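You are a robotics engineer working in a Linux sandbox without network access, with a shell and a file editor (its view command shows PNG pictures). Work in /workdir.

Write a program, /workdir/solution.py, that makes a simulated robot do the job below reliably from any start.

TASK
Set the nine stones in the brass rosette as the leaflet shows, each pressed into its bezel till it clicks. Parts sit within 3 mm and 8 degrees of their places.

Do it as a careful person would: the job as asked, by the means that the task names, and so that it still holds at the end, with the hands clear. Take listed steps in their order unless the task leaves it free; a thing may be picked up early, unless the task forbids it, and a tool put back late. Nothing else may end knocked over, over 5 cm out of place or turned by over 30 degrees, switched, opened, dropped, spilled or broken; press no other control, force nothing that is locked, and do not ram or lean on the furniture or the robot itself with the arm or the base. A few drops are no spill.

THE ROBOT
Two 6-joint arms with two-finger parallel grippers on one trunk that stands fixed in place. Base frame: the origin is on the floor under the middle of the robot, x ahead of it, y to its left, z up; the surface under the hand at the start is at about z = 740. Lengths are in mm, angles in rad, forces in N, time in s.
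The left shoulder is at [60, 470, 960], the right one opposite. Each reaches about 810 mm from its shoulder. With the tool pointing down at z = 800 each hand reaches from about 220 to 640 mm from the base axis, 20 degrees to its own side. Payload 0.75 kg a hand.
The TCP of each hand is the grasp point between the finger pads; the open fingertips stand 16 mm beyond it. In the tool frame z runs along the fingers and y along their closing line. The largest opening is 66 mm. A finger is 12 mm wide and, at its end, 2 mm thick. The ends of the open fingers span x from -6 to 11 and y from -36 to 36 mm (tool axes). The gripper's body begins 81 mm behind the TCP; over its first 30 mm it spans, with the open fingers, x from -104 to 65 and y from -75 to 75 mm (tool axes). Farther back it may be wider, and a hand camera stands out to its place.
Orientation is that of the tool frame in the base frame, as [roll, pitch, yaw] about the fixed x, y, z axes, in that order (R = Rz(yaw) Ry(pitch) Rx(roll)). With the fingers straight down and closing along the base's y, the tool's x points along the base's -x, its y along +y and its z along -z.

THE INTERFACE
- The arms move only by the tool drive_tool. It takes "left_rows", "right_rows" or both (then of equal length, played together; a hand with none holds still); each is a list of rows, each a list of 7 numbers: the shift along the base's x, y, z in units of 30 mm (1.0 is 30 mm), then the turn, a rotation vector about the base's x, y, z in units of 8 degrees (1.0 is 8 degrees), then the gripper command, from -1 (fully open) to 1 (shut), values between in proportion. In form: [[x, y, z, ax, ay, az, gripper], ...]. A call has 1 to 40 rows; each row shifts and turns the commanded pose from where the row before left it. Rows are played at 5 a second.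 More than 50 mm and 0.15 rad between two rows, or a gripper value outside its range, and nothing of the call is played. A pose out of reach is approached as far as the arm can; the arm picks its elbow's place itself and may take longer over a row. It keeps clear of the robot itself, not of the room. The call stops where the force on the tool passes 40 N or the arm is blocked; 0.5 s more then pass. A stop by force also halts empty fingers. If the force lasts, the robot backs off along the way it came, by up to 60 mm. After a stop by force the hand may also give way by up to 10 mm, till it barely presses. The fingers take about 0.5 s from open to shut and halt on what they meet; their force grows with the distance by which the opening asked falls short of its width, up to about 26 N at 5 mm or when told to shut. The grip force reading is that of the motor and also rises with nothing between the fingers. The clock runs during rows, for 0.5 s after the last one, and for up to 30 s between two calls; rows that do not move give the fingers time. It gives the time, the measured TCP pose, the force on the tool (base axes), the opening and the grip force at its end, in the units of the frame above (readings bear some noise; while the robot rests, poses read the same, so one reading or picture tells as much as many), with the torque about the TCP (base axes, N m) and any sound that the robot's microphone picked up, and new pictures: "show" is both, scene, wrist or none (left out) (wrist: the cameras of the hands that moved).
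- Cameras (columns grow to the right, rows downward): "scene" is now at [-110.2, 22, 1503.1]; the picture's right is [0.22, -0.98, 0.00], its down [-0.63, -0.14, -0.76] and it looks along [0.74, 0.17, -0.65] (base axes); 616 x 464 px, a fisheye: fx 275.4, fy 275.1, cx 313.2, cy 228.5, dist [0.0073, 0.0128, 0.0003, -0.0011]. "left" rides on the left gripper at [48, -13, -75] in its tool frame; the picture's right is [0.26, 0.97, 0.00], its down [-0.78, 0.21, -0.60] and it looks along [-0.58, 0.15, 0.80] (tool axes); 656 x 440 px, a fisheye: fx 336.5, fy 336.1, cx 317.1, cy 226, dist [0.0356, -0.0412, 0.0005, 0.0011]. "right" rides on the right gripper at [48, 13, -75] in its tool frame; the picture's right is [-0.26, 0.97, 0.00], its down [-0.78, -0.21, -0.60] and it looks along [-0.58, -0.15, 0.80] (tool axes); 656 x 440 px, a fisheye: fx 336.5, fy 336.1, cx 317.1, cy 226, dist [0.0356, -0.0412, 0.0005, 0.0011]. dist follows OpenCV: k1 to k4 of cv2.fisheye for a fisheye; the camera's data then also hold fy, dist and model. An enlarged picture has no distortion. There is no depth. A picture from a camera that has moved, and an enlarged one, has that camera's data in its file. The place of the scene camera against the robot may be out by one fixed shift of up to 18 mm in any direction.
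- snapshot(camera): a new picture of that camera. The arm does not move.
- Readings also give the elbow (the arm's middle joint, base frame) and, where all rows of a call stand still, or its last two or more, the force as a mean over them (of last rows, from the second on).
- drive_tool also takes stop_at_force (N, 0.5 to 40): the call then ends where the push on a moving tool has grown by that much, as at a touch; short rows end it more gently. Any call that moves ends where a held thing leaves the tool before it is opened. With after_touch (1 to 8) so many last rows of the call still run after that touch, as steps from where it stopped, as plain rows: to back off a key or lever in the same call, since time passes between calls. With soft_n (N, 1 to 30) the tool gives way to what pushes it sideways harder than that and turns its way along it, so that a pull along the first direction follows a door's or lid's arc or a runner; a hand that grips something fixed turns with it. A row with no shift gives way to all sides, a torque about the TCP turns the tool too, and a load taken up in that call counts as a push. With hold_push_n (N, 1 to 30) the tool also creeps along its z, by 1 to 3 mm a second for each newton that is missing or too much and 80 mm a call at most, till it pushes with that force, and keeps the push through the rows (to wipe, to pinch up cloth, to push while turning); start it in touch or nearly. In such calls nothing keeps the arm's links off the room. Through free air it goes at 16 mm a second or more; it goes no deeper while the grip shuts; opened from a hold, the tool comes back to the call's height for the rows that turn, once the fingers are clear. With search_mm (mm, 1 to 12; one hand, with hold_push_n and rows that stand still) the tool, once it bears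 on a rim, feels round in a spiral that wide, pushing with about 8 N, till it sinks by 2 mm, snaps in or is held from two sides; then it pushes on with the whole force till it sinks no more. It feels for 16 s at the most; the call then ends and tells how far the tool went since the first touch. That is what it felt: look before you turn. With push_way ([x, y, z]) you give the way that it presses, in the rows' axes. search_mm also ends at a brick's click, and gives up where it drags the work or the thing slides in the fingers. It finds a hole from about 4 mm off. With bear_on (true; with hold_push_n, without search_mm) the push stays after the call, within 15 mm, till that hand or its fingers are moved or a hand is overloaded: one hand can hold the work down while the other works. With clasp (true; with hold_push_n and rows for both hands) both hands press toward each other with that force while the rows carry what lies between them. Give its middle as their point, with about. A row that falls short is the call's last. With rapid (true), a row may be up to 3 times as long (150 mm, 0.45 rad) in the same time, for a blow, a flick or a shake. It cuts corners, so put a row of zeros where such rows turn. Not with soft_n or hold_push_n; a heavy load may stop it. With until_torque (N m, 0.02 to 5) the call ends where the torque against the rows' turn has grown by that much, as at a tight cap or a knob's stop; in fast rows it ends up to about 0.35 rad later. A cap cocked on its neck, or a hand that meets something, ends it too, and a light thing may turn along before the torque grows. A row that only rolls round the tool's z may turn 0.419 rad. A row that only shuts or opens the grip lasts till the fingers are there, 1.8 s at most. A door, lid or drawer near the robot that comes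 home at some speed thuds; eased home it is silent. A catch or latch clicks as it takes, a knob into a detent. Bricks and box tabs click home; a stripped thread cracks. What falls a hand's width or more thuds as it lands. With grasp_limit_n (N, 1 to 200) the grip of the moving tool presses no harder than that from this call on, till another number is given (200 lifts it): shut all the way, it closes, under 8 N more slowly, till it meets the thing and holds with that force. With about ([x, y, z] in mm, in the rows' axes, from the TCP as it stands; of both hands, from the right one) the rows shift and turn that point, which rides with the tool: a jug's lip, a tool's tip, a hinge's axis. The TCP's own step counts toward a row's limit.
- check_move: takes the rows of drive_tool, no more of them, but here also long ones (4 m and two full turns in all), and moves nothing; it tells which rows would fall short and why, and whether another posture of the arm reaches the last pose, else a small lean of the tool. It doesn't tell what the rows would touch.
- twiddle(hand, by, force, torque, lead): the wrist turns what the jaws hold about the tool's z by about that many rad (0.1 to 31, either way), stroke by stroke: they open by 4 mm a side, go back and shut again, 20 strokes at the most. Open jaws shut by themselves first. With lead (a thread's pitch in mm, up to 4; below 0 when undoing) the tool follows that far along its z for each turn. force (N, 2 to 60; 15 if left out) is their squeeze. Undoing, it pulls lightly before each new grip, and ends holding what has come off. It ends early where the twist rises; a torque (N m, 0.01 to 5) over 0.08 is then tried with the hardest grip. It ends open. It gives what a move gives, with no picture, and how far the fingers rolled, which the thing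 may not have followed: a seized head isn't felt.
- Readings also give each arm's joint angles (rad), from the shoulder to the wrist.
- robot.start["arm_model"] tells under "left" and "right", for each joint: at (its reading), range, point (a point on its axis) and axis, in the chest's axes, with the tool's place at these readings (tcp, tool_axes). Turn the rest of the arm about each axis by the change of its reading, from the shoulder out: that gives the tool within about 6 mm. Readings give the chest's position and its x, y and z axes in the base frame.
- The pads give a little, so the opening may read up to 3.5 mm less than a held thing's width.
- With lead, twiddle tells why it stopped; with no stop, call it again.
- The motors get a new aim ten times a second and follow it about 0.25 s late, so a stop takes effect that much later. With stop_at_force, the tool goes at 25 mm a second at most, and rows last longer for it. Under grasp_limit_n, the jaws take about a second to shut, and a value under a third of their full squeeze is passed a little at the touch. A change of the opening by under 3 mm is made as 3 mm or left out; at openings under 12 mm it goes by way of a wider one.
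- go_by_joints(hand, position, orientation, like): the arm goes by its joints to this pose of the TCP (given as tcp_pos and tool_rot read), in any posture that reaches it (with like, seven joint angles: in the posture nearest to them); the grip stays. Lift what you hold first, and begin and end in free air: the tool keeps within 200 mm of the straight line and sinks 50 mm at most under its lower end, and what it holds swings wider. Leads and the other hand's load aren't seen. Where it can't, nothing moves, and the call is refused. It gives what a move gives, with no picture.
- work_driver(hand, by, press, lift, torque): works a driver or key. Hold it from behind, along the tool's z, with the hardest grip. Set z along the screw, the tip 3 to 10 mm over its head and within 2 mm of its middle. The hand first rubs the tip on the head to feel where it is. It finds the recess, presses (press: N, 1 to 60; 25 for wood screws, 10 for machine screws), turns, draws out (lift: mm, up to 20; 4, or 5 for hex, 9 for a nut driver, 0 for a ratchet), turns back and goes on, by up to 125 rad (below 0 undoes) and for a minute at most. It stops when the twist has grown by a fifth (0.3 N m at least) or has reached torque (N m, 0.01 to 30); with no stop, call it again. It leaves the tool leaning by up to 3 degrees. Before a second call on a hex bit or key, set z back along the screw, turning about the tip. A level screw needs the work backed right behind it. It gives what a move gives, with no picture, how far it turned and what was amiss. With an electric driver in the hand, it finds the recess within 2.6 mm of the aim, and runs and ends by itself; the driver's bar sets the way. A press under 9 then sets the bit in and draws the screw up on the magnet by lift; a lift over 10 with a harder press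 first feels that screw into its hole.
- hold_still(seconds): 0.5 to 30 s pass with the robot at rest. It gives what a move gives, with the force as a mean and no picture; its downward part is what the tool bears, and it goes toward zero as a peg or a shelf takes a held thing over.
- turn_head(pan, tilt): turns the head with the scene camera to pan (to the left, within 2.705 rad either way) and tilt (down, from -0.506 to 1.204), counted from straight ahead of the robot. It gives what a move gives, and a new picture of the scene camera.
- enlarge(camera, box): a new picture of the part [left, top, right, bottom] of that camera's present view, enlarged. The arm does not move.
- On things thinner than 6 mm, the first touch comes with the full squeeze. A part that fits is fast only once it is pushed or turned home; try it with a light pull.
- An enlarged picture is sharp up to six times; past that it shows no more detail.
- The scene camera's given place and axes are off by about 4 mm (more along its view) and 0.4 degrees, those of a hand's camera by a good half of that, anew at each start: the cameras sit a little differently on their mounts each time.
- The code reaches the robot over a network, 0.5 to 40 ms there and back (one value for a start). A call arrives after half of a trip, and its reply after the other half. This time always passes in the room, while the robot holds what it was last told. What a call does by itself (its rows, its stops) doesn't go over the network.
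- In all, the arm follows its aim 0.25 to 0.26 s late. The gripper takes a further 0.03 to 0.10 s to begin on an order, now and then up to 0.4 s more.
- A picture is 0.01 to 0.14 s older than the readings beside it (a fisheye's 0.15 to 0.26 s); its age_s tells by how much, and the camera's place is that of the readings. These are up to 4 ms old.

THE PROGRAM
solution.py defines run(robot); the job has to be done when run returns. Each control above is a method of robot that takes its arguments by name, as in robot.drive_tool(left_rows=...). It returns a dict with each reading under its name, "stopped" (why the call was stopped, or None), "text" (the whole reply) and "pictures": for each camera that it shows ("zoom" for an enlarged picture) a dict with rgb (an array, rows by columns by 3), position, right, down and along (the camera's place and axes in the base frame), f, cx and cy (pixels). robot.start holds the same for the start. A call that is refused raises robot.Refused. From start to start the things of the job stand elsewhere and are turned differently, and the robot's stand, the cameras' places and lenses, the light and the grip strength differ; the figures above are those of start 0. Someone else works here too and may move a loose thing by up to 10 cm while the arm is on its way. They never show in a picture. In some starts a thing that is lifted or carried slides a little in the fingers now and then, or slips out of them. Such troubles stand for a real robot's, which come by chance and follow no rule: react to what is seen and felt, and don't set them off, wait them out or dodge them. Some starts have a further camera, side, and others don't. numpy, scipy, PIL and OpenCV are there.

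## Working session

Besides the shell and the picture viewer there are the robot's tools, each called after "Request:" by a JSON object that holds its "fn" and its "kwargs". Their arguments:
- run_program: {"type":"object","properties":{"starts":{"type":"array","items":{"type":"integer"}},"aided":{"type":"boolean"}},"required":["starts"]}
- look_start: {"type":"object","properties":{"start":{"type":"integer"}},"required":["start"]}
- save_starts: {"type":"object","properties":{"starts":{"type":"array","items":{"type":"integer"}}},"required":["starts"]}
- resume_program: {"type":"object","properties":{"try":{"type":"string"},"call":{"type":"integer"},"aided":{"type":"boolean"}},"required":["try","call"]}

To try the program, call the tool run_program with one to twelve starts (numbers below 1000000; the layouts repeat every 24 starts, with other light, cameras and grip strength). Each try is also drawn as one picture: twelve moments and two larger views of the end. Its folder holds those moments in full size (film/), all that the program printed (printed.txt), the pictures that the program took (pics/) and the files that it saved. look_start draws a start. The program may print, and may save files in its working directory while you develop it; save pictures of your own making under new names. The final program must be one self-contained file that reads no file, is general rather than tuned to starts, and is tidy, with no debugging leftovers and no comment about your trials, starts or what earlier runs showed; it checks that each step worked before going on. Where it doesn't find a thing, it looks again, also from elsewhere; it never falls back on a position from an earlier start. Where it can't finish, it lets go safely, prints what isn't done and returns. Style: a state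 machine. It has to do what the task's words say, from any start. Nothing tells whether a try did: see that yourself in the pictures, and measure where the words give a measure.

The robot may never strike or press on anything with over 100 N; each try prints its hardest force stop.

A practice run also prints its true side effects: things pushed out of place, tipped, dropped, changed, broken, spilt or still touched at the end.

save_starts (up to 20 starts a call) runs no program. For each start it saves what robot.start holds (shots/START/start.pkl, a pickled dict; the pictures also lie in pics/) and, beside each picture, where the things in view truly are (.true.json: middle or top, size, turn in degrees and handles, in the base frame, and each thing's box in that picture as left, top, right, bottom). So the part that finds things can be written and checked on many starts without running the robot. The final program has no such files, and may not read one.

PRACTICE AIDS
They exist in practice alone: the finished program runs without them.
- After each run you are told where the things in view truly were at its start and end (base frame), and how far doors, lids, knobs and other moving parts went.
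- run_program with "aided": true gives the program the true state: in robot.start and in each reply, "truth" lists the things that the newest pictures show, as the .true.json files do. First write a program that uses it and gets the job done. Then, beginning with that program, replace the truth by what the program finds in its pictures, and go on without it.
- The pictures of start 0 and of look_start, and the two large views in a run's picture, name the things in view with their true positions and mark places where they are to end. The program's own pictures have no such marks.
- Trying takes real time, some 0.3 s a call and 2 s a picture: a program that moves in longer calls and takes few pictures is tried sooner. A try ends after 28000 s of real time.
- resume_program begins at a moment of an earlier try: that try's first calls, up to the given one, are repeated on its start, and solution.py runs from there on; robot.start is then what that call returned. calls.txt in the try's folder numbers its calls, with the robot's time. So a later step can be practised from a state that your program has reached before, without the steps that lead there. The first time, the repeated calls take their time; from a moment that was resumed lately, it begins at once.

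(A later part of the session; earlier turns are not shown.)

```bash
cd /workdir && cat dev/p2.py
```

```text
# ---------------------------------------------------------------- vision

CHROMA_AXES = np.array([[1, -1, 0], [1, 1, -2]]) / np.sqrt([[2], [6]])
AREA_X, AREA_Y = np.arange(190, 780.0, 2), np.arange(-520, 520.0, 2)    # of the table, where things are sought
AREA = with_z(np.stack(np.meshgrid(AREA_X, AREA_Y), -1), TABLE)

# How far a thing may be from where it is expected, along and about its axes.
FAR = (20, 20, 20, 0.05, 0.05, 0.1)
NEAR = (5, 5, 2, 0.002, 0.002, 0.01)
CLOSE = (2, 2, 2, 0.001, 0.001, 0.003)
FLAT = (20, 20, 0.1, 1e-4, 1e-4, 0.1)
STANDING = (20, 20, 1, 0.002, 0.002, 1)
ASKEW = (20, 20, 1, 0.2, 0.2, 1)
PINCHED = (3, 3, 2, 0.001, 0.001, 0.3)
GRIPPED = (3, 3, 0.03, 0.001, 0.001, 0.3)


def ramp(values, low, high):
    return np.clip((values - low) / (high - low), 0, 1).astype(np.float32)


def sample(image, pixels, outside=0):
    pixels = pixels.astype(np.float32)
    return cv2.remap(image, pixels[..., 0], pixels[..., 1], cv2.INTER_LINEAR,
                     borderMode=cv2.BORDER_CONSTANT, borderValue=outside)


def blur(image, sigma):
    return cv2.GaussianBlur(image, (0, 0), sigma)


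def camera_of(picture):
    axes = np.array([picture["right"], picture["down"], picture["along"]]).T
    return frame(picture["position"], Rotation.from_matrix(axes).as_matrix())


class View:
    """An enlarged picture, with the place of its camera in the world."""

    def __init__(self, picture, camera):
        self.camera = camera
        self.focal = picture["f"]
        self.middle = np.array([picture["cx"], picture["cy"]])
        self.raw = blur(picture["rgb"].astype(np.float32), 0.7)
        some = self.raw[::4, ::4].reshape(-1, 3)
        grey = some[(length(np.log(some + 10) @ CHROMA_AXES.T) < 0.35) & (some.min(1) > 55) & (some.max(1) < 235)]
        white = np.median(grey, 0) if len(grey) > 300 else np.full(3, 128.0)
        self.rgb = self.raw * (white.mean() / white).astype(np.float32)
        logs = np.log(self.rgb + 10)
        self.chroma = logs @ CHROMA_AXES.T.astype(np.float32)
        self.light = logs.mean(2) - np.float32(np.log(white.mean() + 10))

    @cached_property
    def brass(self):
        red, green, blue = self.rgb.transpose(2, 0, 1)
        yellow = (np.minimum(red, 1.3 * green) - blue) / (red + 12)
        return np.maximum(ramp(yellow, 0, 0.5), ramp(self.raw[..., :2].min(2), 225, 250))

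    @cached_property
    def black(self):
        """Where the gripper is in the way."""
        dark = ((self.light < -0.6) & (self.brass < 0.4)).astype(np.uint8)
        return cv2.dilate(cv2.morphologyEx(dark, cv2.MORPH_OPEN, np.ones((9, 9))), np.ones((7, 7)))

    @cached_property
    def ridges(self):
        """Sharp edges, as vectors at twice the angle of their normals."""
        across, down = (cv2.Sobel(self.raw, cv2.CV_32F, *order) / 8 for order in ((1, 0), (0, 1)))
        doubled = np.stack([np.sum(across ** 2 - down ** 2, 2), np.sum(2 * across * down, 2)], -1)
        size = length(doubled) + 1e-6
        contrast = np.sqrt(size) / (length(self.raw) + 30)
        return doubled * (ramp(contrast - blur(contrast, 3), 0.002, 0.015) / size)[..., None]

    def likeness(self, stone):
        """How much each pixel has the stone's colour, from 0 to 1."""
        strength = length(self.chroma)
        if stone.hue is None:
            return ramp(self.light, -0.45, -0.85) * ramp(strength, 0.35, 0.2)
        hue = np.arctan2(self.chroma[..., 1], self.chroma[..., 0])
        return (ramp(abs(wrap(hue - stone.hue * DEG)), 36 * DEG, 18 * DEG)
                * ramp(strength, 0.25 * stone.chroma, 0.55 * stone.chroma)
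                * ramp(strength, 3.0 * stone.chroma, 2.2 * stone.chroma))

    def pixels(self, pose, points):
        local = apply(invert(self.camera) @ pose, points)
        return self.middle + self.focal * local[..., :2] / np.maximum(local[..., 2:], 5)

    def ray(self, pixel):
        return self.camera[:3, :3] @ np.r_[(pixel - self.middle) / self.focal, 1]

    def scale(self, pose):
        """Pixels to the mm at this frame."""
        return self.focal / max((invert(self.camera) @ pose)[2, 3], 20)

    def lowered(self, stone, drop):
        """A stone's pose moved down along the line of sight, on which a picture tells its place least well."""
        sight = apply(stone, 8 * UP) - self.camera[:3, 3]
        return frame(stone[:3, 3] - sight * drop / sight[2], stone[:3, :3])

    def cover(self, solids, margin):
        """Mask of what these convex solids, given as (frame, corners), hide."""
        mask = np.zeros(self.light.shape, np.uint8)
        for pose, corners in solids:
            hull = cv2.convexHull(np.int32(self.pixels(pose, corners)))
            cv2.fillConvexPoly(mask, hull, 1)
            cv2.polylines(mask, [hull], True, 1, int(2 * margin * self.scale(pose)) + 1)
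        return mask

    def map(self, image, pose, xs, ys, z):
        """The image as it lies on a plane of this frame; rows go with y, columns with x."""
        return sample(image, self.pixels(pose, with_z(np.stack(np.meshgrid(xs, ys), -1), z)))


@dataclass
class Fit:
    pose: np.ndarray
    share: float    # of the model's visible edges that the picture bears out
    count: int      # of those edges


def best_offsets(response, offsets):
    """Place and height of the peak in each row."""
    at = np.clip(response.argmax(1), 1, len(offsets) - 2)
    before, peak, after = (response[np.arange(len(at)), at + k] for k in (-1, 0, 1))
    fine = np.clip(0.5 * (before - after) / np.minimum(before - 2 * peak + after, -1e-6), -1, 1)
    return offsets[at] + (offsets[1] - offsets[0]) * fine, peak


def search_lines(pixels, normals, reach):
    offsets = np.linspace(-reach, reach, 2 * int(min(2 * reach, 20)) + 1)
    return offsets, pixels[:, None] + normals[:, None] * offsets[:, None]


def fit_edges(view, pose, measure, reaches, prior, spread):
    """Moves a pose till the edges that `measure` finds within each reach (in pixels) lie on the model's.

    `spread` tells how far the result may be expected from `prior`, along and about that frame's axes.
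    """
    stiffness = 1 / np.asarray(spread, float) ** 2
    for reach in reaches:
        points, normals, offsets, weights, visible = measure(pose, reach)
        goals = np.sum(view.pixels(pose, points) * normals, 1) + offsets
        tolerance = max(0.7, reach / 4)
        for loosen in (3, 1.5, 1, 1):
            to_camera = invert(view.camera) @ pose
            local = apply(to_camera, points)
            errors = np.sum(view.pixels(pose, points) * normals, 1) - goals
            pull = np.c_[normals, -np.sum(normals * local[:, :2], 1) / local[:, 2]] @ to_camera[:3, :3]
            pull *= view.focal / np.maximum(local[:, 2:], 5)
            slopes = np.c_[pull, np.cross(points, pull)]
            trust = weights * visible / (1 + (errors / tolerance / loosen) ** 2) ** 2 / tolerance ** 2
            normal_matrix = slopes.T @ (slopes * trust[:, None]) + np.diag(stiffness)
            gradient = slopes.T @ (trust * errors) + stiffness * to_vector(invert(prior) @ pose)
            pose = pose @ from_vector(-np.linalg.solve(normal_matrix, gradient))
    count = int(np.sum(visible & (weights > 0.2) & (abs(errors) < 1.2)))
    return Fit(pose, count / max(visible.sum(), 1), count)


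def outline_kernel(polygon, size, inner, outer):
    """Correlation kernel that answers to this polygon's boundary."""
    mask = np.zeros((size, size), np.uint8)
    cv2.fillPoly(mask, [np.int32((polygon + (size - 1) / 2) * 16)], 255, cv2.LINE_AA, 4)
    mask = mask.astype(np.float32) / 255
    return blur(mask, inner) - blur(mask, outer)


def best_match(image, kernel):
    """Height and place, from the image's middle, of the highest correlation."""
    scores = cv2.matchTemplate(image, kernel, cv2.TM_CCORR)
    _, peak, _, place = cv2.minMaxLoc(scores)
    return peak, np.array(place) - (np.array(scores.shape[::-1]) - 1) / 2


def search_rosette(view, guess, shift, turn, heights=(0,)):
    """The rosette's rough pose by its scalloped outline, within `shift` and `turn` of the guess."""
    contrast = (2 * view.brass - 1) * (1 - view.black)
    grid = np.arange(-110 - shift, 110 + shift + 1.0, 2)
    maps = [view.map(contrast, guess, grid, grid, PLATE_TOP + height) for height in heights]
    found = []
    for angle in np.linspace(-turn, turn, 2 * int(turn / (2 * DEG)) + 1):
        kernel = outline_kernel(PLATE @ about_z(angle)[:2, :2].T / 2, 111, 0.7, 3.5)
        for image, height in zip(maps, heights):
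            peak, place = best_match(image, kernel)
            found.append((peak, guess @ frame([*2 * place, height], about_z(angle))))
    return max(found, key=lambda match: match[0])[1]


def fit_rosette(view, guess, spread, reach, filled=(), solids=()):
    """Fits the rosette's rims and outline.  `filled` bezels hold their stones; `solids` may hide parts."""
    wanted = ~np.isin(EDGE_OWNERS, [STONES.index(stone) for stone in filled])
    sections, outward, brass_side = EDGE_SECTIONS[wanted], EDGE_NORMALS[wanted], EDGE_BRASS[wanted]
    middles = sections.mean(1)

    def measure(pose, reach):
        hidden = view.black | view.cover([*solids, *((pose @ stone.seat, stone.corners) for stone in filled)], 0.4)
        here = view.pixels(pose, middles)
        tangents = view.pixels(pose, middles + 0.1 * np.cross(UP, outward)) - here
        normals = tangents[:, ::-1] * [-1, 1] / np.maximum(length(tangents), 1e-9)[:, None]
        normals *= np.sign(np.sum((view.pixels(pose, middles + outward) - here) * normals, 1))[:, None]
        outermost = np.einsum("nkj,nj->nk", view.pixels(pose, sections), normals).argmax(1)
        points = sections[np.arange(len(sections)), outermost]
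        pixels = view.pixels(pose, points)
        offsets, lines = search_lines(pixels, normals, reach)
        step = normals[:, None] * max(1, reach / 8)
        response = (sample(view.brass, lines + step) - sample(view.brass, lines - step)) * brass_side[:, None]
        found, strength = best_offsets(response * (sample(hidden, lines, 1) == 0), offsets)
        return points, normals, found, ramp(strength, 0.12, 0.45), sample(hidden, pixels[None], 1)[0] == 0

    reaches = [max(reach * view.scale(guess) * 0.65 ** k, 2.5) for k in range(7)]
    return fit_edges(view, guess, measure, reaches, guess, spread)


def silhouette(view, pose, corners):
    """Points on the outline of a convex solid, with their outward normals in the picture."""
    pixels = view.pixels(pose, corners)
    hull = cv2.convexHull(pixels.astype(np.float32), returnPoints=False)[:, 0]
    side, share = divide(pixels[hull], max(1.5, 0.5 * view.scale(pose)))
    return between(corners[hull], side, share), side_normals(pixels[hull])[side]


def colour_steps(view, pose, points, normals, reach):
    """Offset and strength of the sharpest change of colour across each point."""
    offsets, lines = search_lines(view.pixels(pose, points), normals, reach)
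    step = normals[:, None] * max(1, reach / 8)
    outer, inner = sample(view.raw, lines + step), sample(view.raw, lines - step)
    response = length(outer - inner) / (length(outer + inner) + 60)
    found, strength = best_offsets(response * np.exp(-0.5 * (offsets / reach) ** 2), offsets)
    return found, ramp(strength, 0.01, 0.07)


def within(view, pixels):
    return np.all((pixels > 4) & (pixels < np.array(view.light.shape[::-1]) - 5), 1)


def stone_edges(view, stone, pose):
    """A stone's outline and the creases that show: round its bottom and, if it is cut, its girdle and top."""
    points, normals = silhouette(view, pose, stone.corners)
    side, share = divide(stone.outline, 0.8)
    flat, facing = between(stone.outline, side, share), side_normals(stone.outline)[side]
    walls, facets = with_z(facing, 0), with_z(facing * (CROWN - GIRDLE), (1 - TOP_SHARE) * np.sum(flat * facing, 1))
    rings = [(with_z(flat, 0), -UP, walls)]
    if not stone.domed:
        rings += [(with_z(flat, GIRDLE), walls, facets), (with_z(flat * TOP_SHARE, CROWN), facets, UP)]
    own = pose @ stone.own
    for ring, *faces in rings:
        toward = (invert(own) @ view.camera)[:3, 3] - ring
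        shown = np.all([np.sum(toward * face, 1) > 0.2 * length(toward) * length(face) for face in faces], 0)
        tangents = (view.pixels(own, ring + 0.1 * np.cross(UP, walls)) - view.pixels(own, ring))[shown]
        points = np.r_[points, apply(stone.own, ring[shown])]
        normals = np.r_[normals, tangents[:, ::-1] * [-1, 1] / length(tangents)[:, None]]
    return points, normals


def fit_stone(view, stone, guess, spread, reach):
    """Fits a stone's edges, starting within `reach` mm of them."""
    def measure(pose, reach):
        points, normals = stone_edges(view, stone, pose)
        visible = within(view, view.pixels(pose, points))
        return (points, normals, *colour_steps(view, pose, points, normals, reach), visible)

    reaches = [max(reach * view.scale(guess) * 0.7 ** k, 2.5) for k in range(6)]
    return fit_edges(view, guess, measure, reaches, guess, spread)


def stone_kernel(view, stone, pose, middle, cell, half):
    """Correlation kernel for a stone's colour and for the ridges of its edges."""
    hull = cv2.convexHull(np.float32(view.pixels(pose, stone.corners)))[:, 0]
    points, normals = stone_edges(view, stone, pose)
    places = np.clip(np.rint((view.pixels(pose, points) - middle) / cell).astype(int) + half, 0, 2 * half)
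    ridges = np.zeros((2 * half + 1, 2 * half + 1, 2), np.float32)
    ridges[places[:, 1], places[:, 0]] = np.c_[normals[:, 0] ** 2 - normals[:, 1] ** 2, 2 * normals.prod(1)]
    return np.dstack([outline_kernel((hull - middle) / cell, 2 * half + 1, 0.8, 3.0), 2.5 * blur(ridges, 1.0)])


def search_stone(view, stone, guess, shift, spread, turn=np.pi):
    """Finds a stone within `shift` mm and `turn` of the guess."""
    grain = 0.7
    cell = grain * view.scale(guess)
    likeness = view.likeness(stone)
    layers = blur(np.dstack([likeness, view.ridges * np.float32(cell / 3)]), 0.5 * cell)
    middle = view.pixels(guess, 8 * UP)
    half = int((stone.radius + 14) / grain)
    grid = np.arange(-half - int(shift / grain), half + int(shift / grain) + 1) * cell
    patch = sample(layers, middle + np.stack(np.meshgrid(grid, grid), -1))
    turn = min(turn, np.pi / stone.symmetry)
    angles = np.linspace(-turn, turn, 2 * int(turn / (5 * DEG)) + 1) if turn > 5 * DEG else np.zeros(1)
    matches = [best_match(patch, stone_kernel(view, stone, guess @ turned(angle), middle, cell, half))
               for angle in angles]
    peaks = np.array([peak for peak, _ in matches])
    eye = apply(invert(guess), view.camera[:3, 3])
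    fits = []
    for _ in range(3):
        best = peaks.argmax()
        if peaks[best] <= 0:
            break
        peaks[abs(wrap(angles - angles[best], 2 * np.pi / stone.symmetry)) < 17 * DEG] = 0
        ray = guess[:3, :3].T @ view.ray(middle + matches[best][1] * cell)
        spot = (eye + ray * (8 - eye[2]) / ray[2])[:2]
        fit = fit_stone(view, stone, guess @ frame([*spot, 0], about_z(angles[best])), spread, 2.0)
        inside = view.cover([(fit.pose, stone.corners)], 0) > 0
        if inside.any() and likeness[inside].mean() > 0.25:
            fits.append(fit)
    return max(fits, key=lambda fit: fit.share, default=Fit(guess, 0.0, 0))


def fit_fingers(view, opening):
    """Fits the ends of both fingers in a view whose camera is placed in the hand's frame."""
    def measure(pose, reach):
        points, normals = (np.concatenate(part) for part in
                           zip(*(silhouette(view, pose, finger(opening, side)) for side in (-1, 1))))
        pixels = view.pixels(pose, points)
        offsets, lines = search_lines(pixels, normals, reach)
        step = normals[:, None] * max(1, reach / 8)
        found, strength = best_offsets(sample(view.light, lines + step) - sample(view.light, lines - step), offsets)
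        return points, normals, found, ramp(strength, 0.05, 0.25), within(view, pixels) & (points[:, 2] < 15.5)

    return fit_edges(view, np.eye(4), measure, (40, 30, 20, 12, 7, 4, 3, 3), np.eye(4), (3, 3, 3, 1e-4, 1e-4, 1e-4))


def find_leaflet(view, behind):
    """The frame at the middle of the leaflet's foot, a long step from table to paper; x points behind it."""
    xs, ys = np.arange(-100, 200.0, 3), np.arange(-420, 420.0, 6)
    found = []
    for angle in np.arange(-30, 31, 2) * DEG:
        origin = on_table(behind, angle)
        light = view.map(view.light, origin, xs, ys, 0)
        step = np.clip(np.roll(light, -2, 1) - np.roll(light, 2, 1), -0.2, 0.2)
        step = cv2.blur(step, (1, int(LEAFLET_WIDTH / 6)))[:, 3:-3] - 2e-4 * xs[3:-3]
        row, column = np.unravel_index(step.argmax(), step.shape)
        found.append((step[row, column], origin @ frame([xs[3 + column], ys[row], 0])))
    return max(found, key=lambda match: match[0])[1]


def find_blobs(view, stone, allowed):
    """Spots in the allowed part of AREA that have this stone's colour and size, the likeliest first."""
    cell = AREA_X[1] - AREA_X[0]
    likeness = view.map(blur(view.likeness(stone), 0.7), on_table((0, 0)), AREA_X, AREA_Y, 9) * allowed
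    size = np.sqrt(cv2.contourArea(np.float32(stone.outline)) / np.pi) / cell
    score = blur(likeness, 0.7 * size) - 2 * cv2.blur(likeness, (int(7 * size) | 1,) * 2)
    spots = []
    while len(spots) < 3 and score.max() > 0.1:
        row, column = np.unravel_index(score.argmax(), score.shape)
        spots.append(AREA[row, column, :2])
        cv2.circle(score, (int(column), int(row)), int(28 / cell), 0, -1)
    return spots
```

```bash
cd /workdir && cat dev/p3.py dev/p5.py
```

```text
# ---------------------------------------------------------------- the arms

class Setback(Exception):
    """A step didn't work out; the program lets go, looks again and goes on from what it sees."""


UPPER_ARM, UPPER_BEND, FOREARM, WRIST = np.hypot(59.55, 300), np.arctan2(59.55, 300), 300.0, 199.8
HAND = frame([3.5, 0, 16], np.diag([-1.0, 1.0, -1.0]))  # in the tool's frame
HAND_BODY = np.vstack([with_z(mirrored((108, 75), (-15, 75), (-62, 15)), z) for z in (97, 112, 127)])
HAND_BOX = [150, 10, 490, 350]  # the part of a hand camera's picture that is enlarged
JOINT_LOW = np.array([-3.0, -1.7, 0.4, -1.0, 0.16, -2.9])
JOINT_HIGH = np.array([3.0, 1.22, 2.9, 1.0, 2.1, 2.9])
FRICTION = np.array([1.8, 13, 6, 2, 3.5, 2]) / 1000  # how far a joint's aim leads it, to either side
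DROOP = np.array([0, -20, -10, 0, 2, 0]) / 1000
LEVERS = np.array([500, 500, 400, 200, 200, 30])  # mm at the fingertips for each rad
FULL_OPENING = 66.0
CREEP = 0.4     # mm that a row with hold_push_n goes through free air, for each N
SLANT = 0.2     # of the line on which a hand comes in: mm toward the shoulder for each mm down
# Errors of the readings: joint offsets, sag of three joints, shift of the base, offset of the hand.
ERROR_SPREAD = np.r_[[0.04] * 6, [0.015] * 3, 12, 12, 5, [1.5] * 3, [0.005] * 3]


class Arm:
    """One arm: where its hand truly is, and moves that make up for the friction in its joints."""

    def __init__(self, robot, side):
        self.robot, self.side = robot, side
        self.sense = -1 if side == "left" else 1
        self.shoulder = np.array([60, -470.0 * self.sense, 960])
        self.errors = np.zeros(len(ERROR_SPREAD))
        self.sightings = []
        self.calibrated = False
        self.confirmed = self.errors, self.sightings, self.calibrated
        self.eye = None         # the camera in the hand's frame
        self.opening = FULL_OPENING
        self.droop = DROOP.copy()
        self.heading = np.zeros(6)  # the way each joint went last
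        self.parked = False
        self.creeping = False
        self.clicked = False
        self.read(robot.start)
        self.aim = self.joints

    # Kinematics

    def tool_at(self, joints):
        waist = about_z(self.sense * joints[0])
        forearm = waist @ about_y(joints[1] + joints[2])
        axes = forearm @ about_z(self.sense * joints[3]) @ about_y(joints[4]) @ about_z(self.sense * joints[5])
        upper = waist @ about_y(joints[1] + UPPER_BEND)
        return frame(self.shoulder + UPPER_ARM * upper[:, 2] + FOREARM * forearm[:, 2] + WRIST * axes[:, 2], axes)

    def joints_for_tool(self, tool):
        wrist = tool[:3, 3] - WRIST * tool[:3, 2] - self.shoulder
        bend = np.arccos(np.clip((wrist @ wrist - UPPER_ARM ** 2 - FOREARM ** 2) / (2 * UPPER_ARM * FOREARM), -1, 1))
        upper = (np.arctan2(length(wrist[:2]), wrist[2])
                 - np.arctan2(FOREARM * np.sin(bend), UPPER_ARM + FOREARM * np.cos(bend)))
        waist = np.arctan2(wrist[1], wrist[0])
        rest = (about_z(waist) @ about_y(upper + bend)).T @ tool[:3, :3]
        return np.array([self.sense * waist, upper - UPPER_BEND, bend + UPPER_BEND,
                         self.sense * np.arctan2(rest[1, 2], rest[0, 2]), np.arccos(np.clip(rest[2, 2], -1, 1)),
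                         self.sense * np.arctan2(rest[2, 1], -rest[2, 0])])

    @staticmethod
    def misreading(joints, errors):
        pitches = np.cumsum(joints[[1, 2, 4]]) + [UPPER_BEND, 0, 0]
        overhang = np.cumsum((np.sin(pitches) * [UPPER_ARM, FOREARM, WRIST])[::-1])[::-1]
        result = errors[:6].copy()
        result[[1, 2, 4]] += errors[6:9] * (overhang - [500, 250, 0]) / 500
        return result

    def hand_at(self, joints, errors):
        tool = self.tool_at(joints + self.misreading(joints, errors))
        return frame(errors[9:12]) @ tool @ HAND @ from_vector(errors[12:])

    def joints_for(self, hand):
        """The joint readings at which the hand truly has this pose."""
        true = self.joints_for_tool(frame(-self.errors[9:12]) @ hand @ invert(HAND @ from_vector(self.errors[12:])))
        return true - self.misreading(true - self.errors[:6], self.errors)

    def margin(self, hand):
        """How far the nearest joint stays from its limit at this pose; below 0 if it is out of reach."""
        joints = self.joints_for(hand)
        return min((joints - JOINT_LOW).min(), (JOINT_HIGH - joints).min())

    def reaches(self, hand):
        return self.margin(hand) > -0.06

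    def bearing(self, spot):
        way = spot[:2] - self.shoulder[:2]
        return np.arctan2(way[1], way[0])

    def distance(self, spots):
        return length(spots[..., :2] - self.shoulder[:2])

    @property
    def hand(self):
        return self.hand_at(self.joints, self.errors)

    # Seeing and calibrating

    def look(self):
        if self.creeping:   # pictures are older than the readings beside them
            self.read(self.robot.hold_still(seconds=0.5))
        picture = self.robot.enlarge(camera=self.side, box=HAND_BOX)["pictures"]["zoom"]
        if self.eye is None:
            given = invert(self.tool_at(self.joints) @ HAND) @ camera_of(picture)
            fit = fit_fingers(View(picture, given), self.width)
            dbg('fingers', self.side, fit.share, fit.pose[:3, 3])  #dbg
            if fit.share < 0.5:
                raise Setback("the %s hand's camera doesn't show its fingertips" % self.side)
            self.eye = invert(fit.pose) @ given
        return View(picture, self.hand @ self.eye)

    def learn(self, view, seen, known, spread):
        """Refits the arm's errors to one more sighting of a known frame; returns how that moves what was seen."""
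        sighting = (self.joints, self.eye @ invert(view.camera) @ seen, invert(known), np.array(spread))
        apart = [old for old in self.sightings if abs(old[0] - self.joints).max() > 0.08]
        self.sightings = apart[-30:] + [sighting]

        def misfit(scaled):
            errors = scaled * ERROR_SPREAD
            return np.concatenate([scaled] + [to_vector(back @ self.hand_at(joints, errors) @ local) / sigma
                                              for joints, local, back, sigma in self.sightings])

        before = self.hand
        best = least_squares(misfit, self.errors / ERROR_SPREAD, loss="soft_l1", f_scale=2, max_nfev=12)
        self.errors = best.x * ERROR_SPREAD
        change = self.hand @ invert(before)
        view.camera = change @ view.camera
        dbg('learn', self.side, 'before', to_vector(invert(known) @ seen) * MD, 'after', to_vector(invert(known) @ change @ seen) * MD)  #dbg
        return change

    def confirm(self, valid):
        """Keeps what was learnt since the last survey, or drops it because the rosette wasn't where it was thought."""
        if valid:
            self.confirmed = self.errors, self.sightings, self.calibrated
        self.errors, self.sightings, self.calibrated = self.confirmed

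    # Moving

    def read(self, reply):
        side = self.side
        axes = Rotation.from_euler("xyz", reply[side + "_tool_rot"]).as_matrix()
        self.joints = self.joints_for_tool(frame(reply[side + "_tcp_pos"], axes))
        self.width = reply[side + "_width"]
        self.force = np.array(reply.get(side + "_mean force", reply[side + "_contact_force"]))
        self.clicked |= re.search(r"heard:.*(snap|click)", reply["text"]) is not None

    def play(self, aims, rest=2):
        """Sends the arm through these joint aims, one row each, and lets it come to rest."""
        grip = 1 - 2 * self.opening / FULL_OPENING
        tools = [self.tool_at(aim) for aim in (self.aim, *aims)]
        rows = []
        for start, end in zip(tools, tools[1:]):
            shift = (end[:3, 3] - start[:3, 3]) / 30
            turn = to_vector(end @ invert(start))[3:] / (8 * DEG)
            parts = int(max(length(shift) / 1.6, length(turn) / 1.05)) + 1
            rows += [[*map(float, np.r_[shift, turn] / parts), grip]] * parts
        rows += [[0.0] * 6 + [grip]] * rest
        self.parked = self.creeping = False
        for first in range(0, len(rows), 40):
            reply = self.robot.drive_tool(**{self.side + "_rows": rows[first:first + 40]})
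            self.read(reply)
            if reply["stopped"]:
                self.aim = self.joints
                raise Setback("the %s arm was stopped: %s" % (self.side, reply["stopped"]))
        if aims:
            self.aim = aims[-1]
        trace(self)  #dbg

    def way(self, first, goal, step):
        """Joint readings along a straight, gently begun and ended line from the first ones to the goal."""
        last = self.joints_for(goal)
        start = self.hand_at(first, self.errors)[:3, 3]
        count = int(1.5 * max(length(goal[:3, 3] - start) / step, abs(last - first).max() / 0.12)) + 1
        times = np.arange(1, count + 1) / count
        way = []
        for share in times ** 2 * (3 - 2 * times):
            axes = self.hand_at(first + share * (last - first), self.errors)[:3, :3]
            way.append(self.joints_for(frame(start + share * (goal[:3, 3] - start), axes)))
        return way

    def move(self, goal, step=35, free=True, start=None):
        """Moves the hand to a pose.  In `free` air the miss teaches how far the joints droop.

        A hand that trails its last goal under a load keeps up the pull if that goal is given as `start`.
        """
        if free and not self.reaches(goal):
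            raise Setback("a pose is out of the %s arm's reach" % self.side)
        aims, aim = [], self.aim
        reached = self.joints if start is None else self.joints_for(start)
        for joints in self.way(reached, goal, step):
            going = abs(joints - reached) * LEVERS > 0.12
            self.heading = np.where(going, np.sign(joints - reached), self.heading)
            aim = np.where(going, joints + self.droop + self.heading * FRICTION, aim)
            reached = np.where(going, joints, reached)
            aims.append(aim)
        moved = aim != self.aim
        self.goal = reached  #dbg
        self.play(aims)
        if free:
            self.droop = np.where(moved, self.aim - self.joints - self.heading * FRICTION, self.droop)

    def miss(self, goal):
        return goal[:3, 3] - self.hand[:3, 3]

    def push(self, way, force, rows=1):
        """Lets the hand creep along a way till it bears with this force, or the rows are over."""
        hand, before = self.hand, self.joints
        start, end = (self.tool_at(self.joints_for(frame(hand[:3, 3] + shift, hand[:3, :3]))) for shift in (0, way))
        still = [0.0] * 6 + [1 - 2 * self.opening / FULL_OPENING]
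        reply = self.robot.drive_tool(**{self.side + "_rows": [still] * rows}, hold_push_n=float(force),
                                      push_way=(end - start)[:3, 3].tolist())
        self.read(reply)
        self.creeping = True
        self.heading = np.where(abs(self.joints - before) > 0.002, np.sign(self.joints - before), self.heading)
        self.aim = self.joints + self.droop + self.heading * FRICTION

    def outward(self, pose):
        return about_z(self.bearing(pose[:2, 3]))[:, 0]

    def over(self, goal, height):
        """The pose at this height on the line along which `approach` comes down to the goal."""
        return frame(goal[:3, 3] + height * UP + SLANT * np.clip(height - 1, 0, 20) * self.outward(goal), goal[:3, :3])

    def approach(self, goal, height=0.0):
        """Creeps down to a height over the goal, or till something holds the hand up.

        A joint that turns back throws the fingertips off by some mm.  On a steep line toward
        the shoulder none has to, and creeping is steadier than plain rows are.
        """
        outward = self.outward(goal)
        across = np.cross(UP, outward)
        held_up = 0.0
        while -self.miss(goal)[2] > height + 0.4:
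            above = -self.miss(goal)[2]
            drop = min(above - height, np.clip(above / 3, 1.5, 3.5))
            miss = self.miss(self.over(goal, above - drop))
            way = (np.clip(0.9 * miss @ outward, -0.55 * drop, 0) * outward
                   + np.clip(0.9 * miss @ across, -drop, drop) * across - drop * UP)
            self.push(way, max(length(way) / CREEP, 1.5))
            dbg('   creep %.1f' % -self.miss(goal)[2], 'way', np.array([way @ outward, way @ across, way[2]]), 'off', -np.array([self.miss(goal) @ outward, self.miss(goal) @ across]), 'F', self.force)  #dbg
            held_up = held_up + max(drop, 1.5) if above + self.miss(goal)[2] < 0.3 * drop else 0.0
            if held_up > 4 and (self.force[2] > 5 or drop < 1) or held_up > 20:
                break

    def slacken(self):
        """Stops pulling at what the fingers hold."""
        self.play([self.joints + self.droop + self.heading * FRICTION])

    def set_opening(self, opening):
        self.opening = float(np.clip(opening, 0, FULL_OPENING))
        self.play([], rest=4)

    def rise(self, height):
        """Goes up till the fingertips are this high over the table, drawing in if the arm is too short."""
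        goal = raised(self.hand, TABLE + height - self.hand[2, 3])
        while self.joints_for(goal)[2] < JOINT_LOW[2]:
            goal[:3, 3] -= 3 * self.outward(goal)
        if self.miss(goal)[2] > 10:
            self.move(goal, step=20, free=False)

    def park(self):
        """Takes the hand out of the scene camera's way; going by joints also makes its aim known exactly."""
        if self.parked:
            return
        tool = frame([300, -450 * self.sense, 1000], HAND[:3, :3])
        self.rise(110)
        self.aim = self.joints_for_tool(tool)
        reply = self.robot.go_by_joints(hand=self.side, position=tool[:3, 3].tolist(), orientation=[np.pi, 0.0, np.pi],
                                        like=np.insert(self.aim, 2, 0).tolist())
        self.read(reply)
        self.droop = DROOP.copy()
        self.parked = True


# ---------------------------------------------------------------- planning

LEANS = np.array([-12, 0, 8, 14, 20, 25, 30, 35, 40, 44, 48, 52]) * DEG
WORK_REACH = 495.0      # of the rosette's middle from the working arm's shoulder
PICK_REACH = 545.0      # of a stone that is laid ready for that arm
DECK_EDGE = 178.0       # the robot's own deck, with some room to spare, ends at this x
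DECK_TOP = 855.0
HOVER = 45.0            # of the fingertips over a grip, for a look at it
CARRY = 29.0            # of a carried stone over the table
SPOTS = np.stack(np.meshgrid(np.arange(270, 641.0, 15), np.arange(-390, 391.0, 15)), -1).reshape(-1, 2)
LOOKOUTS = np.array([(x, y) for y in (0, 160, 320) for x in (300, 450, 600)], float)    # on an arm's own side


def leaning(lean):
    """From an upright grip to the hand's frame, with the fingers pointing forward by `lean`."""
    return frame([3 * np.sin(lean), 0, 0], about_y(-lean))


def is_clear(arm, scene, hand, opening):
    """Whether the hand's body stays off the parts, the leaflet, which leans back, and the robot's deck."""
    for low in (corner[:2] for corner in apply(hand, HAND_BODY) if corner[2] < TABLE + 30):
        if scene.on_rosette(low) or any(length(low - pose[:2, 3]) < 55 for pose in scene.stones().values()):
            return False
    body = apply(invert(scene.leaflet) @ hand, HAND_BODY)
    if np.any((body[:, 0] > 0.4 * body[:, 2] - 10) & (abs(body[:, 1]) < LEAFLET_WIDTH / 2 + 80)):
        return False
    corners = np.r_[HAND_BODY, finger(opening, -1, 55), finger(opening, 1, 55)]
    true, read = frame(-arm.errors[9:12]) @ hand, arm.tool_at(arm.joints_for(hand)) @ HAND
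    points = np.r_[apply(true, corners), apply(read, corners)]
    return not np.any((points[:, 0] < DECK_EDGE) & (points[:, 2] < DECK_TOP))


def crowding(scene, stone, hand, opening):
    """By how much the open fingers come too near to other stones."""
    ends = apply(hand, np.r_[finger(opening, -1, 13), finger(opening, 1, 13)])[:, :2]
    gaps = [length(ends - pose[:2, 3]).min() - other.radius
            for other, pose in scene.stones().items() if other is not stone]
    return max(0.0, 5 - min(gaps, default=5))


def open_for(grip):
    return min(grip.width + 16, FULL_OPENING)


@dataclass
class Grasp:
    cost: float
    grip: Grip
    hand: np.ndarray


def plan_grasp(arm, scene, stone, grips, lean, extra=lambda hand: 0.0):
    """The cheapest way for this arm to take a stone by one of these grips at this lean, or None."""
    options = []
    for grip in grips:
        hand = scene.loose[stone] @ grip.place @ leaning(lean)
        margin = min(arm.margin(hand), arm.margin(raised(hand, HOVER)) + 0.03)
        if margin > 0 and is_clear(arm, scene, hand, open_for(grip)):
            repeats = sum(apart(grip.place, tried.place)[1] < 25 * DEG for tried in scene.tried[stone])
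            cost = (2 * grip.risk + 3 * max(0.0, 0.07 - margin) + 0.02 * abs(arm.joints_for(hand)[5])
                    + 0.2 * crowding(scene, stone, hand, open_for(grip)) + 0.05 * repeats + extra(hand))
            options.append(Grasp(cost, grip, hand))
    return min(options, key=lambda grasp: grasp.cost, default=None)


def seat_turn(arm, rosette, stone, held):
    """The turn, among those in which the stone fits its bezel, that suits the arm best, and its cost."""
    def cost(turn):
        hand = rosette @ stone.seat @ turned(turn) @ invert(held)
        return 0.03 * abs(arm.joints_for(hand)[5]) + (10 if arm.margin(hand) < 0.02 else 0)

    return min((cost(turn), turn) for turn in np.arange(stone.symmetry) * 2 * np.pi / stone.symmetry)


def plan_setting(arm, scene, stone):
    """A grasp from straight above with which the stone can also be put into its bezel, or None."""
    grasp = plan_grasp(arm, scene, stone, [grip for grip in stone.grips if grip.risk < 0.16], 0.0,
                       lambda hand: seat_turn(arm, scene.rosette, stone, invert(hand) @ scene.loose[stone])[0])
    return grasp if grasp and grasp.cost < 5 else None


def track_gap(rosette, goal, spots):
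    """How far these spots stay from the rosette, loop and all, as it slides straight to the goal."""
    loop = rosette[:2, 0] * 106
    return np.minimum(off_segment(spots, rosette[:2, 3], goal) - ROSETTE_RADIUS,
                      off_segment(spots, rosette[:2, 3] + loop, goal + loop) - 12)


def in_the_way(scene, goal):
    return [stone for stone, pose in scene.loose.items()
            if 0 < track_gap(scene.rosette, scene.rosette[:2, 3], pose[:2, 3])
            and track_gap(scene.rosette, goal, pose[:2, 3]) < stone.radius + 6]


def plan_workplace(arms, scene):
    """The arm that is to set the stones, and the spot where the rosette is to lie meanwhile."""
    options = []
    for arm in arms:
        passes = sum(arm.distance(pose[:2, 3]) > PICK_REACH + 30 for pose in scene.loose.values())
        for spot in [scene.rosette[:2, 3], *SPOTS]:
            if spot[0] > 345 and abs(spot[1]) < 330 and 380 < arm.distance(spot) <= WORK_REACH:
                slide = length(spot - scene.rosette[:2, 3])
                options.append((slide + 40 * len(in_the_way(scene, spot)) + 25 * passes, arm, spot))
    return min(options, key=lambda option: option[0])[1:]


def set_down_pose(arm, hand, shape, held, spot):
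    """The hand's pose that puts the held stone on this spot; a leaning hand faces away from its shoulder.

    A toppled stone is also turned, since it may have lain so that no hand could tip it.
    """
    stone = hand @ held
    heading = arm.bearing(stone[:2, 3]) if tilt_of(hand) < 4 * DEG else yaw_of(hand)
    twist = 0 if shape.fall is None else 70 * DEG
    return on_table(spot, yaw_of(stone) + arm.bearing(spot) - heading + twist) @ invert(held)


def free_spots(worker, scene, stone, workplace):
    """Where a stone can be laid off the rosette's track, as (cost, spot), the handiest for the worker first."""
    way = length(SPOTS - scene.loose[stone][:2, 3])
    others = [other[:2, 3] for name, other in scene.loose.items() if name is not stone]
    room = np.min([length(SPOTS - other) for other in others] + [np.full(len(SPOTS), 100.0)], 0)
    gap = track_gap(scene.rosette, workplace, SPOTS)
    costs = (0.02 * np.maximum(worker.distance(SPOTS) - PICK_REACH, 0) + 0.002 * way
             + 0.01 * np.maximum(75 - room, 0) + 0.01 * np.maximum(55 - gap, 0))
    return [(costs[k], SPOTS[k]) for k in costs.argsort() if room[k] > 52 and gap[k] > 36 and way[k] > 25]


def plan_shift(arms, scene, stone, spots):
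    """How to bring a stone to one of these spots, as (arm, grasp, spot), or None."""
    pose, shape, options = scene.loose[stone], scene.shapes[stone], []
    for arm in arms:
        for lean in LEANS:
            grasp = plan_grasp(arm, scene, stone, shape.grips, lean)
            if grasp is None:
                continue
            for cost, spot in spots:
                if arm.distance(spot) < 600 + 180 * lean:
                    end = set_down_pose(arm, grasp.hand, shape, invert(grasp.hand) @ pose, spot)
                    if arm.margin(end) > 0.03 and is_clear(arm, scene, end, open_for(grasp.grip)):
                        options.append((grasp.cost + cost + 0.5 * abs(lean), arm, grasp, spot))
                        break
    return min(options, key=lambda option: option[0])[1:] if options else None


def plan_tipping(arms, scene, stone, spots):
    """How to tip a stone from its top onto a wall, or from a wall onto its bottom, or None.

    The hand takes it leaning back and lets go leaning forward.  Gives the arm, the grasp and that last pose.
    """
    shape, options = scene.shapes[stone], []
    for arm in arms:
        ends = (raised(on_table(spot, arm.bearing(spot) + heading), 6) @ leaning(LEANS[-1])
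                for _, spot in spots if 330 < arm.distance(spot) < 470
                for heading in np.array([135, -135, 110, -110]) * DEG)
        end = next((end for end in ends if min(arm.margin(end), arm.margin(raised(end, 70))) > 0.08
                    and is_clear(arm, scene, end, FULL_OPENING)), None)
        for lean in np.array([-30] if shape.on_top else [-30, -12, -5]) * DEG:
            grips = []
            for grip in shape.tipping_grips:
                depth = min(7.0, grip.place[2, 3] + 5 * np.sin(lean))
                grips.append(replace(grip, place=grip.place @ frame([(depth - 3) * np.tan(lean), 0, -depth])))
            grasp = plan_grasp(arm, scene, stone, grips, lean)
            if grasp and end is not None:
                options.append((grasp.cost + abs(lean + 12 * DEG), arm, grasp, end))
    return min(options, key=lambda option: option[0])[1:] if options else None


def plan_slide(arm, scene, goal):
    """A grip on the rosette's middle, and the farthest pose toward the goal that it can be slid to with it.

    The fingers take two flats of the sixteen-sided middle bezel, so that the rosette keeps its turn.
    """
    start = scene.rosette
    turn = wrap(yaw_of(goal) - yaw_of(start))
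    grips = [frame([0, 0, PLATE_TOP + 0.8 + 5 * np.sin(abs(lean))], about_z(flat)) @ leaning(lean)
             for lean in LEANS for flat in (np.arange(16) + 0.5) * np.pi / 8]
    for share in (1, 0.8, 0.6, 0.4, 0.2):
        end = on_table(start[:2, 3] + share * (goal[:2, 3] - start[:2, 3]), yaw_of(start) + share * turn)
        options = []
        for grip in grips:
            margin = min(arm.margin(raised(pose @ grip, height)) for pose in (start, end) for height in (0, HOVER))
            if margin > 0 and all(is_clear(arm, scene, pose @ grip, 56) for pose in (start, end)):
                wrist = np.max([abs(arm.joints_for(pose @ grip)[[3, 5]]) for pose in (start, end)], 0)
                options.append((tilt_of(grip) + 8 * max(0.0, 0.08 - margin) + wrist @ [0.2, 0.02], grip))
        if options:
            return min(options, key=lambda option: option[0])[1], end
    raise Setback("the rosette is out of the %s arm's reach" % arm.side)


def plan_views(arm, scene, spot, count, distances=(90, 130, 190)):
    """Poses, as unlike each other as may be, from which the hand's camera sees a spot on the table."""
    options = []
    for heading in arm.bearing(spot) + np.array([0, -35, 35, -70, 70]) * DEG:
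        for lean in np.array([0, 15, 30]) * DEG:
            for distance in distances:
                axes = about_z(heading) @ about_y(-lean)
                back = axes @ (np.array([44.5, 0, -91]) + (distance + 90) * about_y(-0.38)[:, 2])
                hand = frame(with_z(spot, TABLE) + back, axes)
                if hand[2, 3] > TABLE + 65 and arm.margin(hand) > 0.1 and is_clear(arm, scene, hand, FULL_OPENING):
                    options.append(hand)
    chosen = options[:1]
    while 0 < len(chosen) < min(count, len(options)):
        taken = np.array([arm.joints_for(hand) for hand in chosen])
        chosen.append(max(options, key=lambda hand: length((arm.joints_for(hand) - taken) * [3, 2, 1, 1, 1, 1]).min()))
    return chosen
```

```bash
cd /workdir && cat dev/show.py && cat dev/hook.py && ls runs | tail -20 && ls runs/034_start35 | head -20 && python3 dev/story.py 034_start33 | tail -30
```

```text
"""show.py RUN call... : draws the fits kept at these calls"""
import sys, json, glob; sys.path.insert(0,"/workdir/dev")
from core import *
from PIL import Image
BY={s.name:s for s in STONES}
def rundir(r): return r if r.startswith('runs/') else glob.glob('runs/%s*'%r)[0]
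import functools
@functools.cache
def logof(d): return pickle.load(open(d+'/log.pkl','rb'))
def picture(d,call):
    calls=[i for i,l in enumerate(logof(d)['log']) if l[0]=='enlarge']; k=max(i for i,c in enumerate(calls) if c<=call)
    f=sorted(glob.glob(d+'/pics/*_zoom.png'),key=lambda n:int(n.split('/')[-1].split('_')[0]))[k]; p=json.load(open(f[:-4]+'.json')); p['rgb']=np.array(Image.open(f).convert('RGB')); return p
def keeps(d): return logof(d)['keep']
def dots(im,px,c):
    for x,y in px: cv2.circle(im,(int(x*16),int(y*16)),12,c,-1,cv2.LINE_AA,4)
def draw(im,v,k,pose=None,c=None):
    pose=k['pose'] if pose is None else pose
    if k['kind']=='rosette': dots(im,v.pixels(pose,EDGE_SECTIONS[:,1]),c or (255,0,255))
    else: dots(im,v.pixels(pose,stone_edges(v,([BY[k['stone']]]+BY[k['stone']].toppled)[k.get('shape',0)],pose)[0]),c or (255,0,0))
def sheet(ims,nc,name='pics/show.png',w=1500):
    h,ww=ims[0].shape[:2]; ims=[cv2.resize(i,(ww,h)) for i in ims]
    while len(ims)%nc: ims.append(ims[0]*0)
    g=np.vstack([np.hstack(ims[i:i+nc]) for i in range(0,len(ims),nc)]); s=min(1,w/g.shape[1]); Image.fromarray(cv2.resize(g,None,fx=s,fy=s,interpolation=cv2.INTER_AREA)).save(name)
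if __name__=='__main__':
    d=rundir(sys.argv[1]); K=keeps(d); ims=[]
    for c in map(int,sys.argv[2:]):
        p=picture(d,c); im=p['rgb'].copy()
        for k in K:
            if k['call']==c: draw(im,View(p,k['camera']),k)
        cv2.putText(im,str(c),(5,25),0,.8,(255,255,255),2); ims.append(im)
    sheet(ims,min(len(ims),3) if len(ims)!=4 else 2)

import pickle, time, traceback
np.set_printoptions(precision=2, suppress=True, linewidth=200)
MD = np.array([1, 1, 1, 1 / DEG, 1 / DEG, 1 / DEG])
LOG, TRACE, KEEP, NCALL = [], [], [], [0]
OUT = []
def dbg(*a, level=1):
    OUT.append('%d %s' % (NCALL[0], ' '.join('%.2f' % v if isinstance(v, float) else str(v) for v in a)))
def trace(arm):
    TRACE.append(dict(call=NCALL[0], side=arm.side, aim=arm.aim.copy(), q=arm.joints.copy(), goal=getattr(arm, 'goal', None), heading=arm.heading.copy(), force=arm.force, width=arm.width, opening=arm.opening, errors=arm.errors.copy()))
def keep(kind, view, **kw):
    KEEP.append(dict(kind=kind, call=getattr(view, 'call', NCALL[0]), camera=view.camera.copy(), **kw))
class Rec:
    def __init__(s, robot): s._r = robot; s.start = robot.start; s.Refused = robot.Refused; LOG.append(('start', {}, s._strip(robot.start)))
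    def _strip(s, r): return {k: ({c: {a: b for a, b in p.items() if a != 'rgb'} for c, p in v.items()} if k == 'pictures' else v) for k, v in r.items()}
    def __getattr__(s, name):
        def f(**kw):
            r = getattr(s._r, name)(**kw); NCALL[0] += 1; LOG.append((name, kw, s._strip(r)))
            extra = [l for l in r.get('text', '').split('\n') if l and not l.startswith(('clock', 'left_', 'right_', 'chest', 'head', 'left joints', 'right joints', 'truth'))]
            if extra and name != 'enlarge': dbg('TEXT', str(extra)[:300])
            return r
        return f
_main = globals().get('run')
def run(robot):
    t0 = time.process_time()
    try: (globals().get('experiment') or _main)(Rec(robot))
    except Exception: print(traceback.format_exc()[-900:]); dbg(traceback.format_exc())
    finally:
        dbg('cpu', time.process_time() - t0)
        pickle.dump(dict(log=LOG, trace=TRACE, keep=KEEP), open('log.pkl', 'wb')); open('dbg.txt', 'w').write('\n'.join(OUT) + '\n')
023_start15
023_start16
023_start17
024_start12
025_start12
026_start12
027_start12
028_start12
029_start12
030_start12
031_start12
032_start36
032_start37
032_start38
032_start39
033_start33
033_start35
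034_start28
034_start33
034_start35
calls.txt
dbg.txt
film
film.png
log.pkl
pics
printed.txt
solution.py


rose quartz marquise: 38 SHIFT s0=0.98[367 -117 749 t0]

glass eye: 95 SHIFT s0=0.97[675 184 749 t0] | 125 PICK s0=0.92[332 -22 749 t0] DROP | 149 SEARCH stray 0.88[425 -140 755 t0] stray 0.86[425 -140 755 t0] | 152 SHIFT s0=0.81[425 -140 755 t0] | 182 PICK s0=0.87[436 -293 749 t0] PRESS

jade oblong: 242 PICK s0=0.80[350 36 749 t0] DROP | 266 SEARCH stray 0.79[361 -99 757 t16] | 269 SHIFT s0=0.92[361 -99 757 t16] | 299 PICK s0=0.75[332 -12 749 t0] PRESS

turquoise drop: 360 SHIFT s0=0.96[488 131 748 t0] | 390 PICK s0=1.00[333 -10 748 t0] DROP | 414 SEARCH stray 0.91[460 -131 755 t17] | 417 SHIFT s0=0.97[460 -131 755 t17] | 448 PICK s0=0.95[500 -279 748 t0] PRESS

onyx hexagon: 509 SHIFT s0=0.84[543 263 749 t0] | 540 PICK s0=0.86[333 -10 749 t0] DROP | 564 SEARCH stray 0.85[459 -131 754 t0] | 567 SHIFT s0=0.84[459 -131 754 t0] | 593 PICK s0=0.79[497 -278 749 t0] !has slid in the fingers | 625 PICK s0=0.82[498 -277 749 t0] PRESS

lapis oval: 688 PICK s0=0.98[283 -176 749 t0] DROP | 712 SEARCH stray 0.91[414 -205 759 t0] stray 0.90[414 -205 759 t0] | 715 SHIFT s0=0.98[414 -205 759 t0] | 744 PICK s0=0.94[434 -291 749 t0] PRESS

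rose quartz marquise: 804 PICK s0=0.98[288 -66 749 t0] DROP | 829 SHIFT s0=0.97[350 -86 754 t0] | 859 PICK s0=1.00[319 -21 749 t0] PRESS

carnelian square: 944 PICK s0=0.81[589 -287 749 t0] DROP | 968 SEARCH stray 0.62[476 -188 759 t90] stray 0.68[476 -188 759 t90] | 971 SHIFT s2=0.59[476 -188 759 t90] | 999 TIP s2=0.82[544 -245 751 t90] | 1031 PICK s0=0.87[486 -299 749 t0] PRESS

amethyst trapeze: 1093 PICK s0=0.84[348 -283 748 t0] DROP | 1118 SEARCH stray 0.73[447 -118 752 t90] | 1121 SHIFT s5=0.74[447 -118 752 t90] !doesn't lie as it seemed to | 1127 SHIFT s5=0.75[447 -118 752 t90] !doesn't lie as it seemed to | 1133 SHIFT s5=0.67[447 -118 752 t90] !the right arm was stopped: stopped in row 4 (right hand): th | 1153 SEARCH stray 0.80[453 -114 752 t90] | 1156 SHIFT s5=0.62[453 -114 752 t90] | 1183 TIP s5=0.75[338 -9 747 t90] | 1212 PICK s0=0.92[306 70 748 t0] !has slid in the fingers | 1270 PICK s0=0.81[306 70 748 t0] !the right arm was stopped: stopped in row 18 (right hand): t | 1293 SEARCH stray 0.63[402 116 749 t180] stray 0.69[402 116 749 t180] | 1298 SHIFT s0=0.65[402 116 749 t180] !doesn't lie as it seemed to | 1304 SHIFT s0=0.67[402 116 749 t180] | 1332 SEARCH stray 0.62[336 -12 749 t180] | 1337 PICK s0=0.69[336 -12 749 t180] PRESS !hasn't clicked | 1401 SEARCH stray 0.89[?] stray 0.86[?] | 1404 SHIFT s1=0.93[?] | 1435 TIP s1=0.95[333 -8 749 t180] | 1467 TIP s4=0.67[306 67 752 t90] !doesn't lie as it seemed to | 1473 TIP s2=0.77[306 67 752 t90] !doesn't lie as it seemed to | 1479 TIP s2=0.65[306 67 752 t90] | 1514 TIP s0=0.63[287 86 749 t180] !doesn't lie as it seemed to | 1520 SHIFT s0=0.54[287 86 749 t180] !isn't where it was | 1527 TIP s0=0.63[287 86 749 t180] !doesn't lie as it seemed to | 1533 SHIFT s0=0.68[287 86 749 t180] | 1564 TIP s0=0.73[333 -8 749 t180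] !doesn't lie as it seemed to | 1570 PICK s0=0.67[333 -8 749 t180] !has slid in the fingers | 1602 TIP s0=0.72[333 -5 749 t180] !doesn't lie as it seemed to
```

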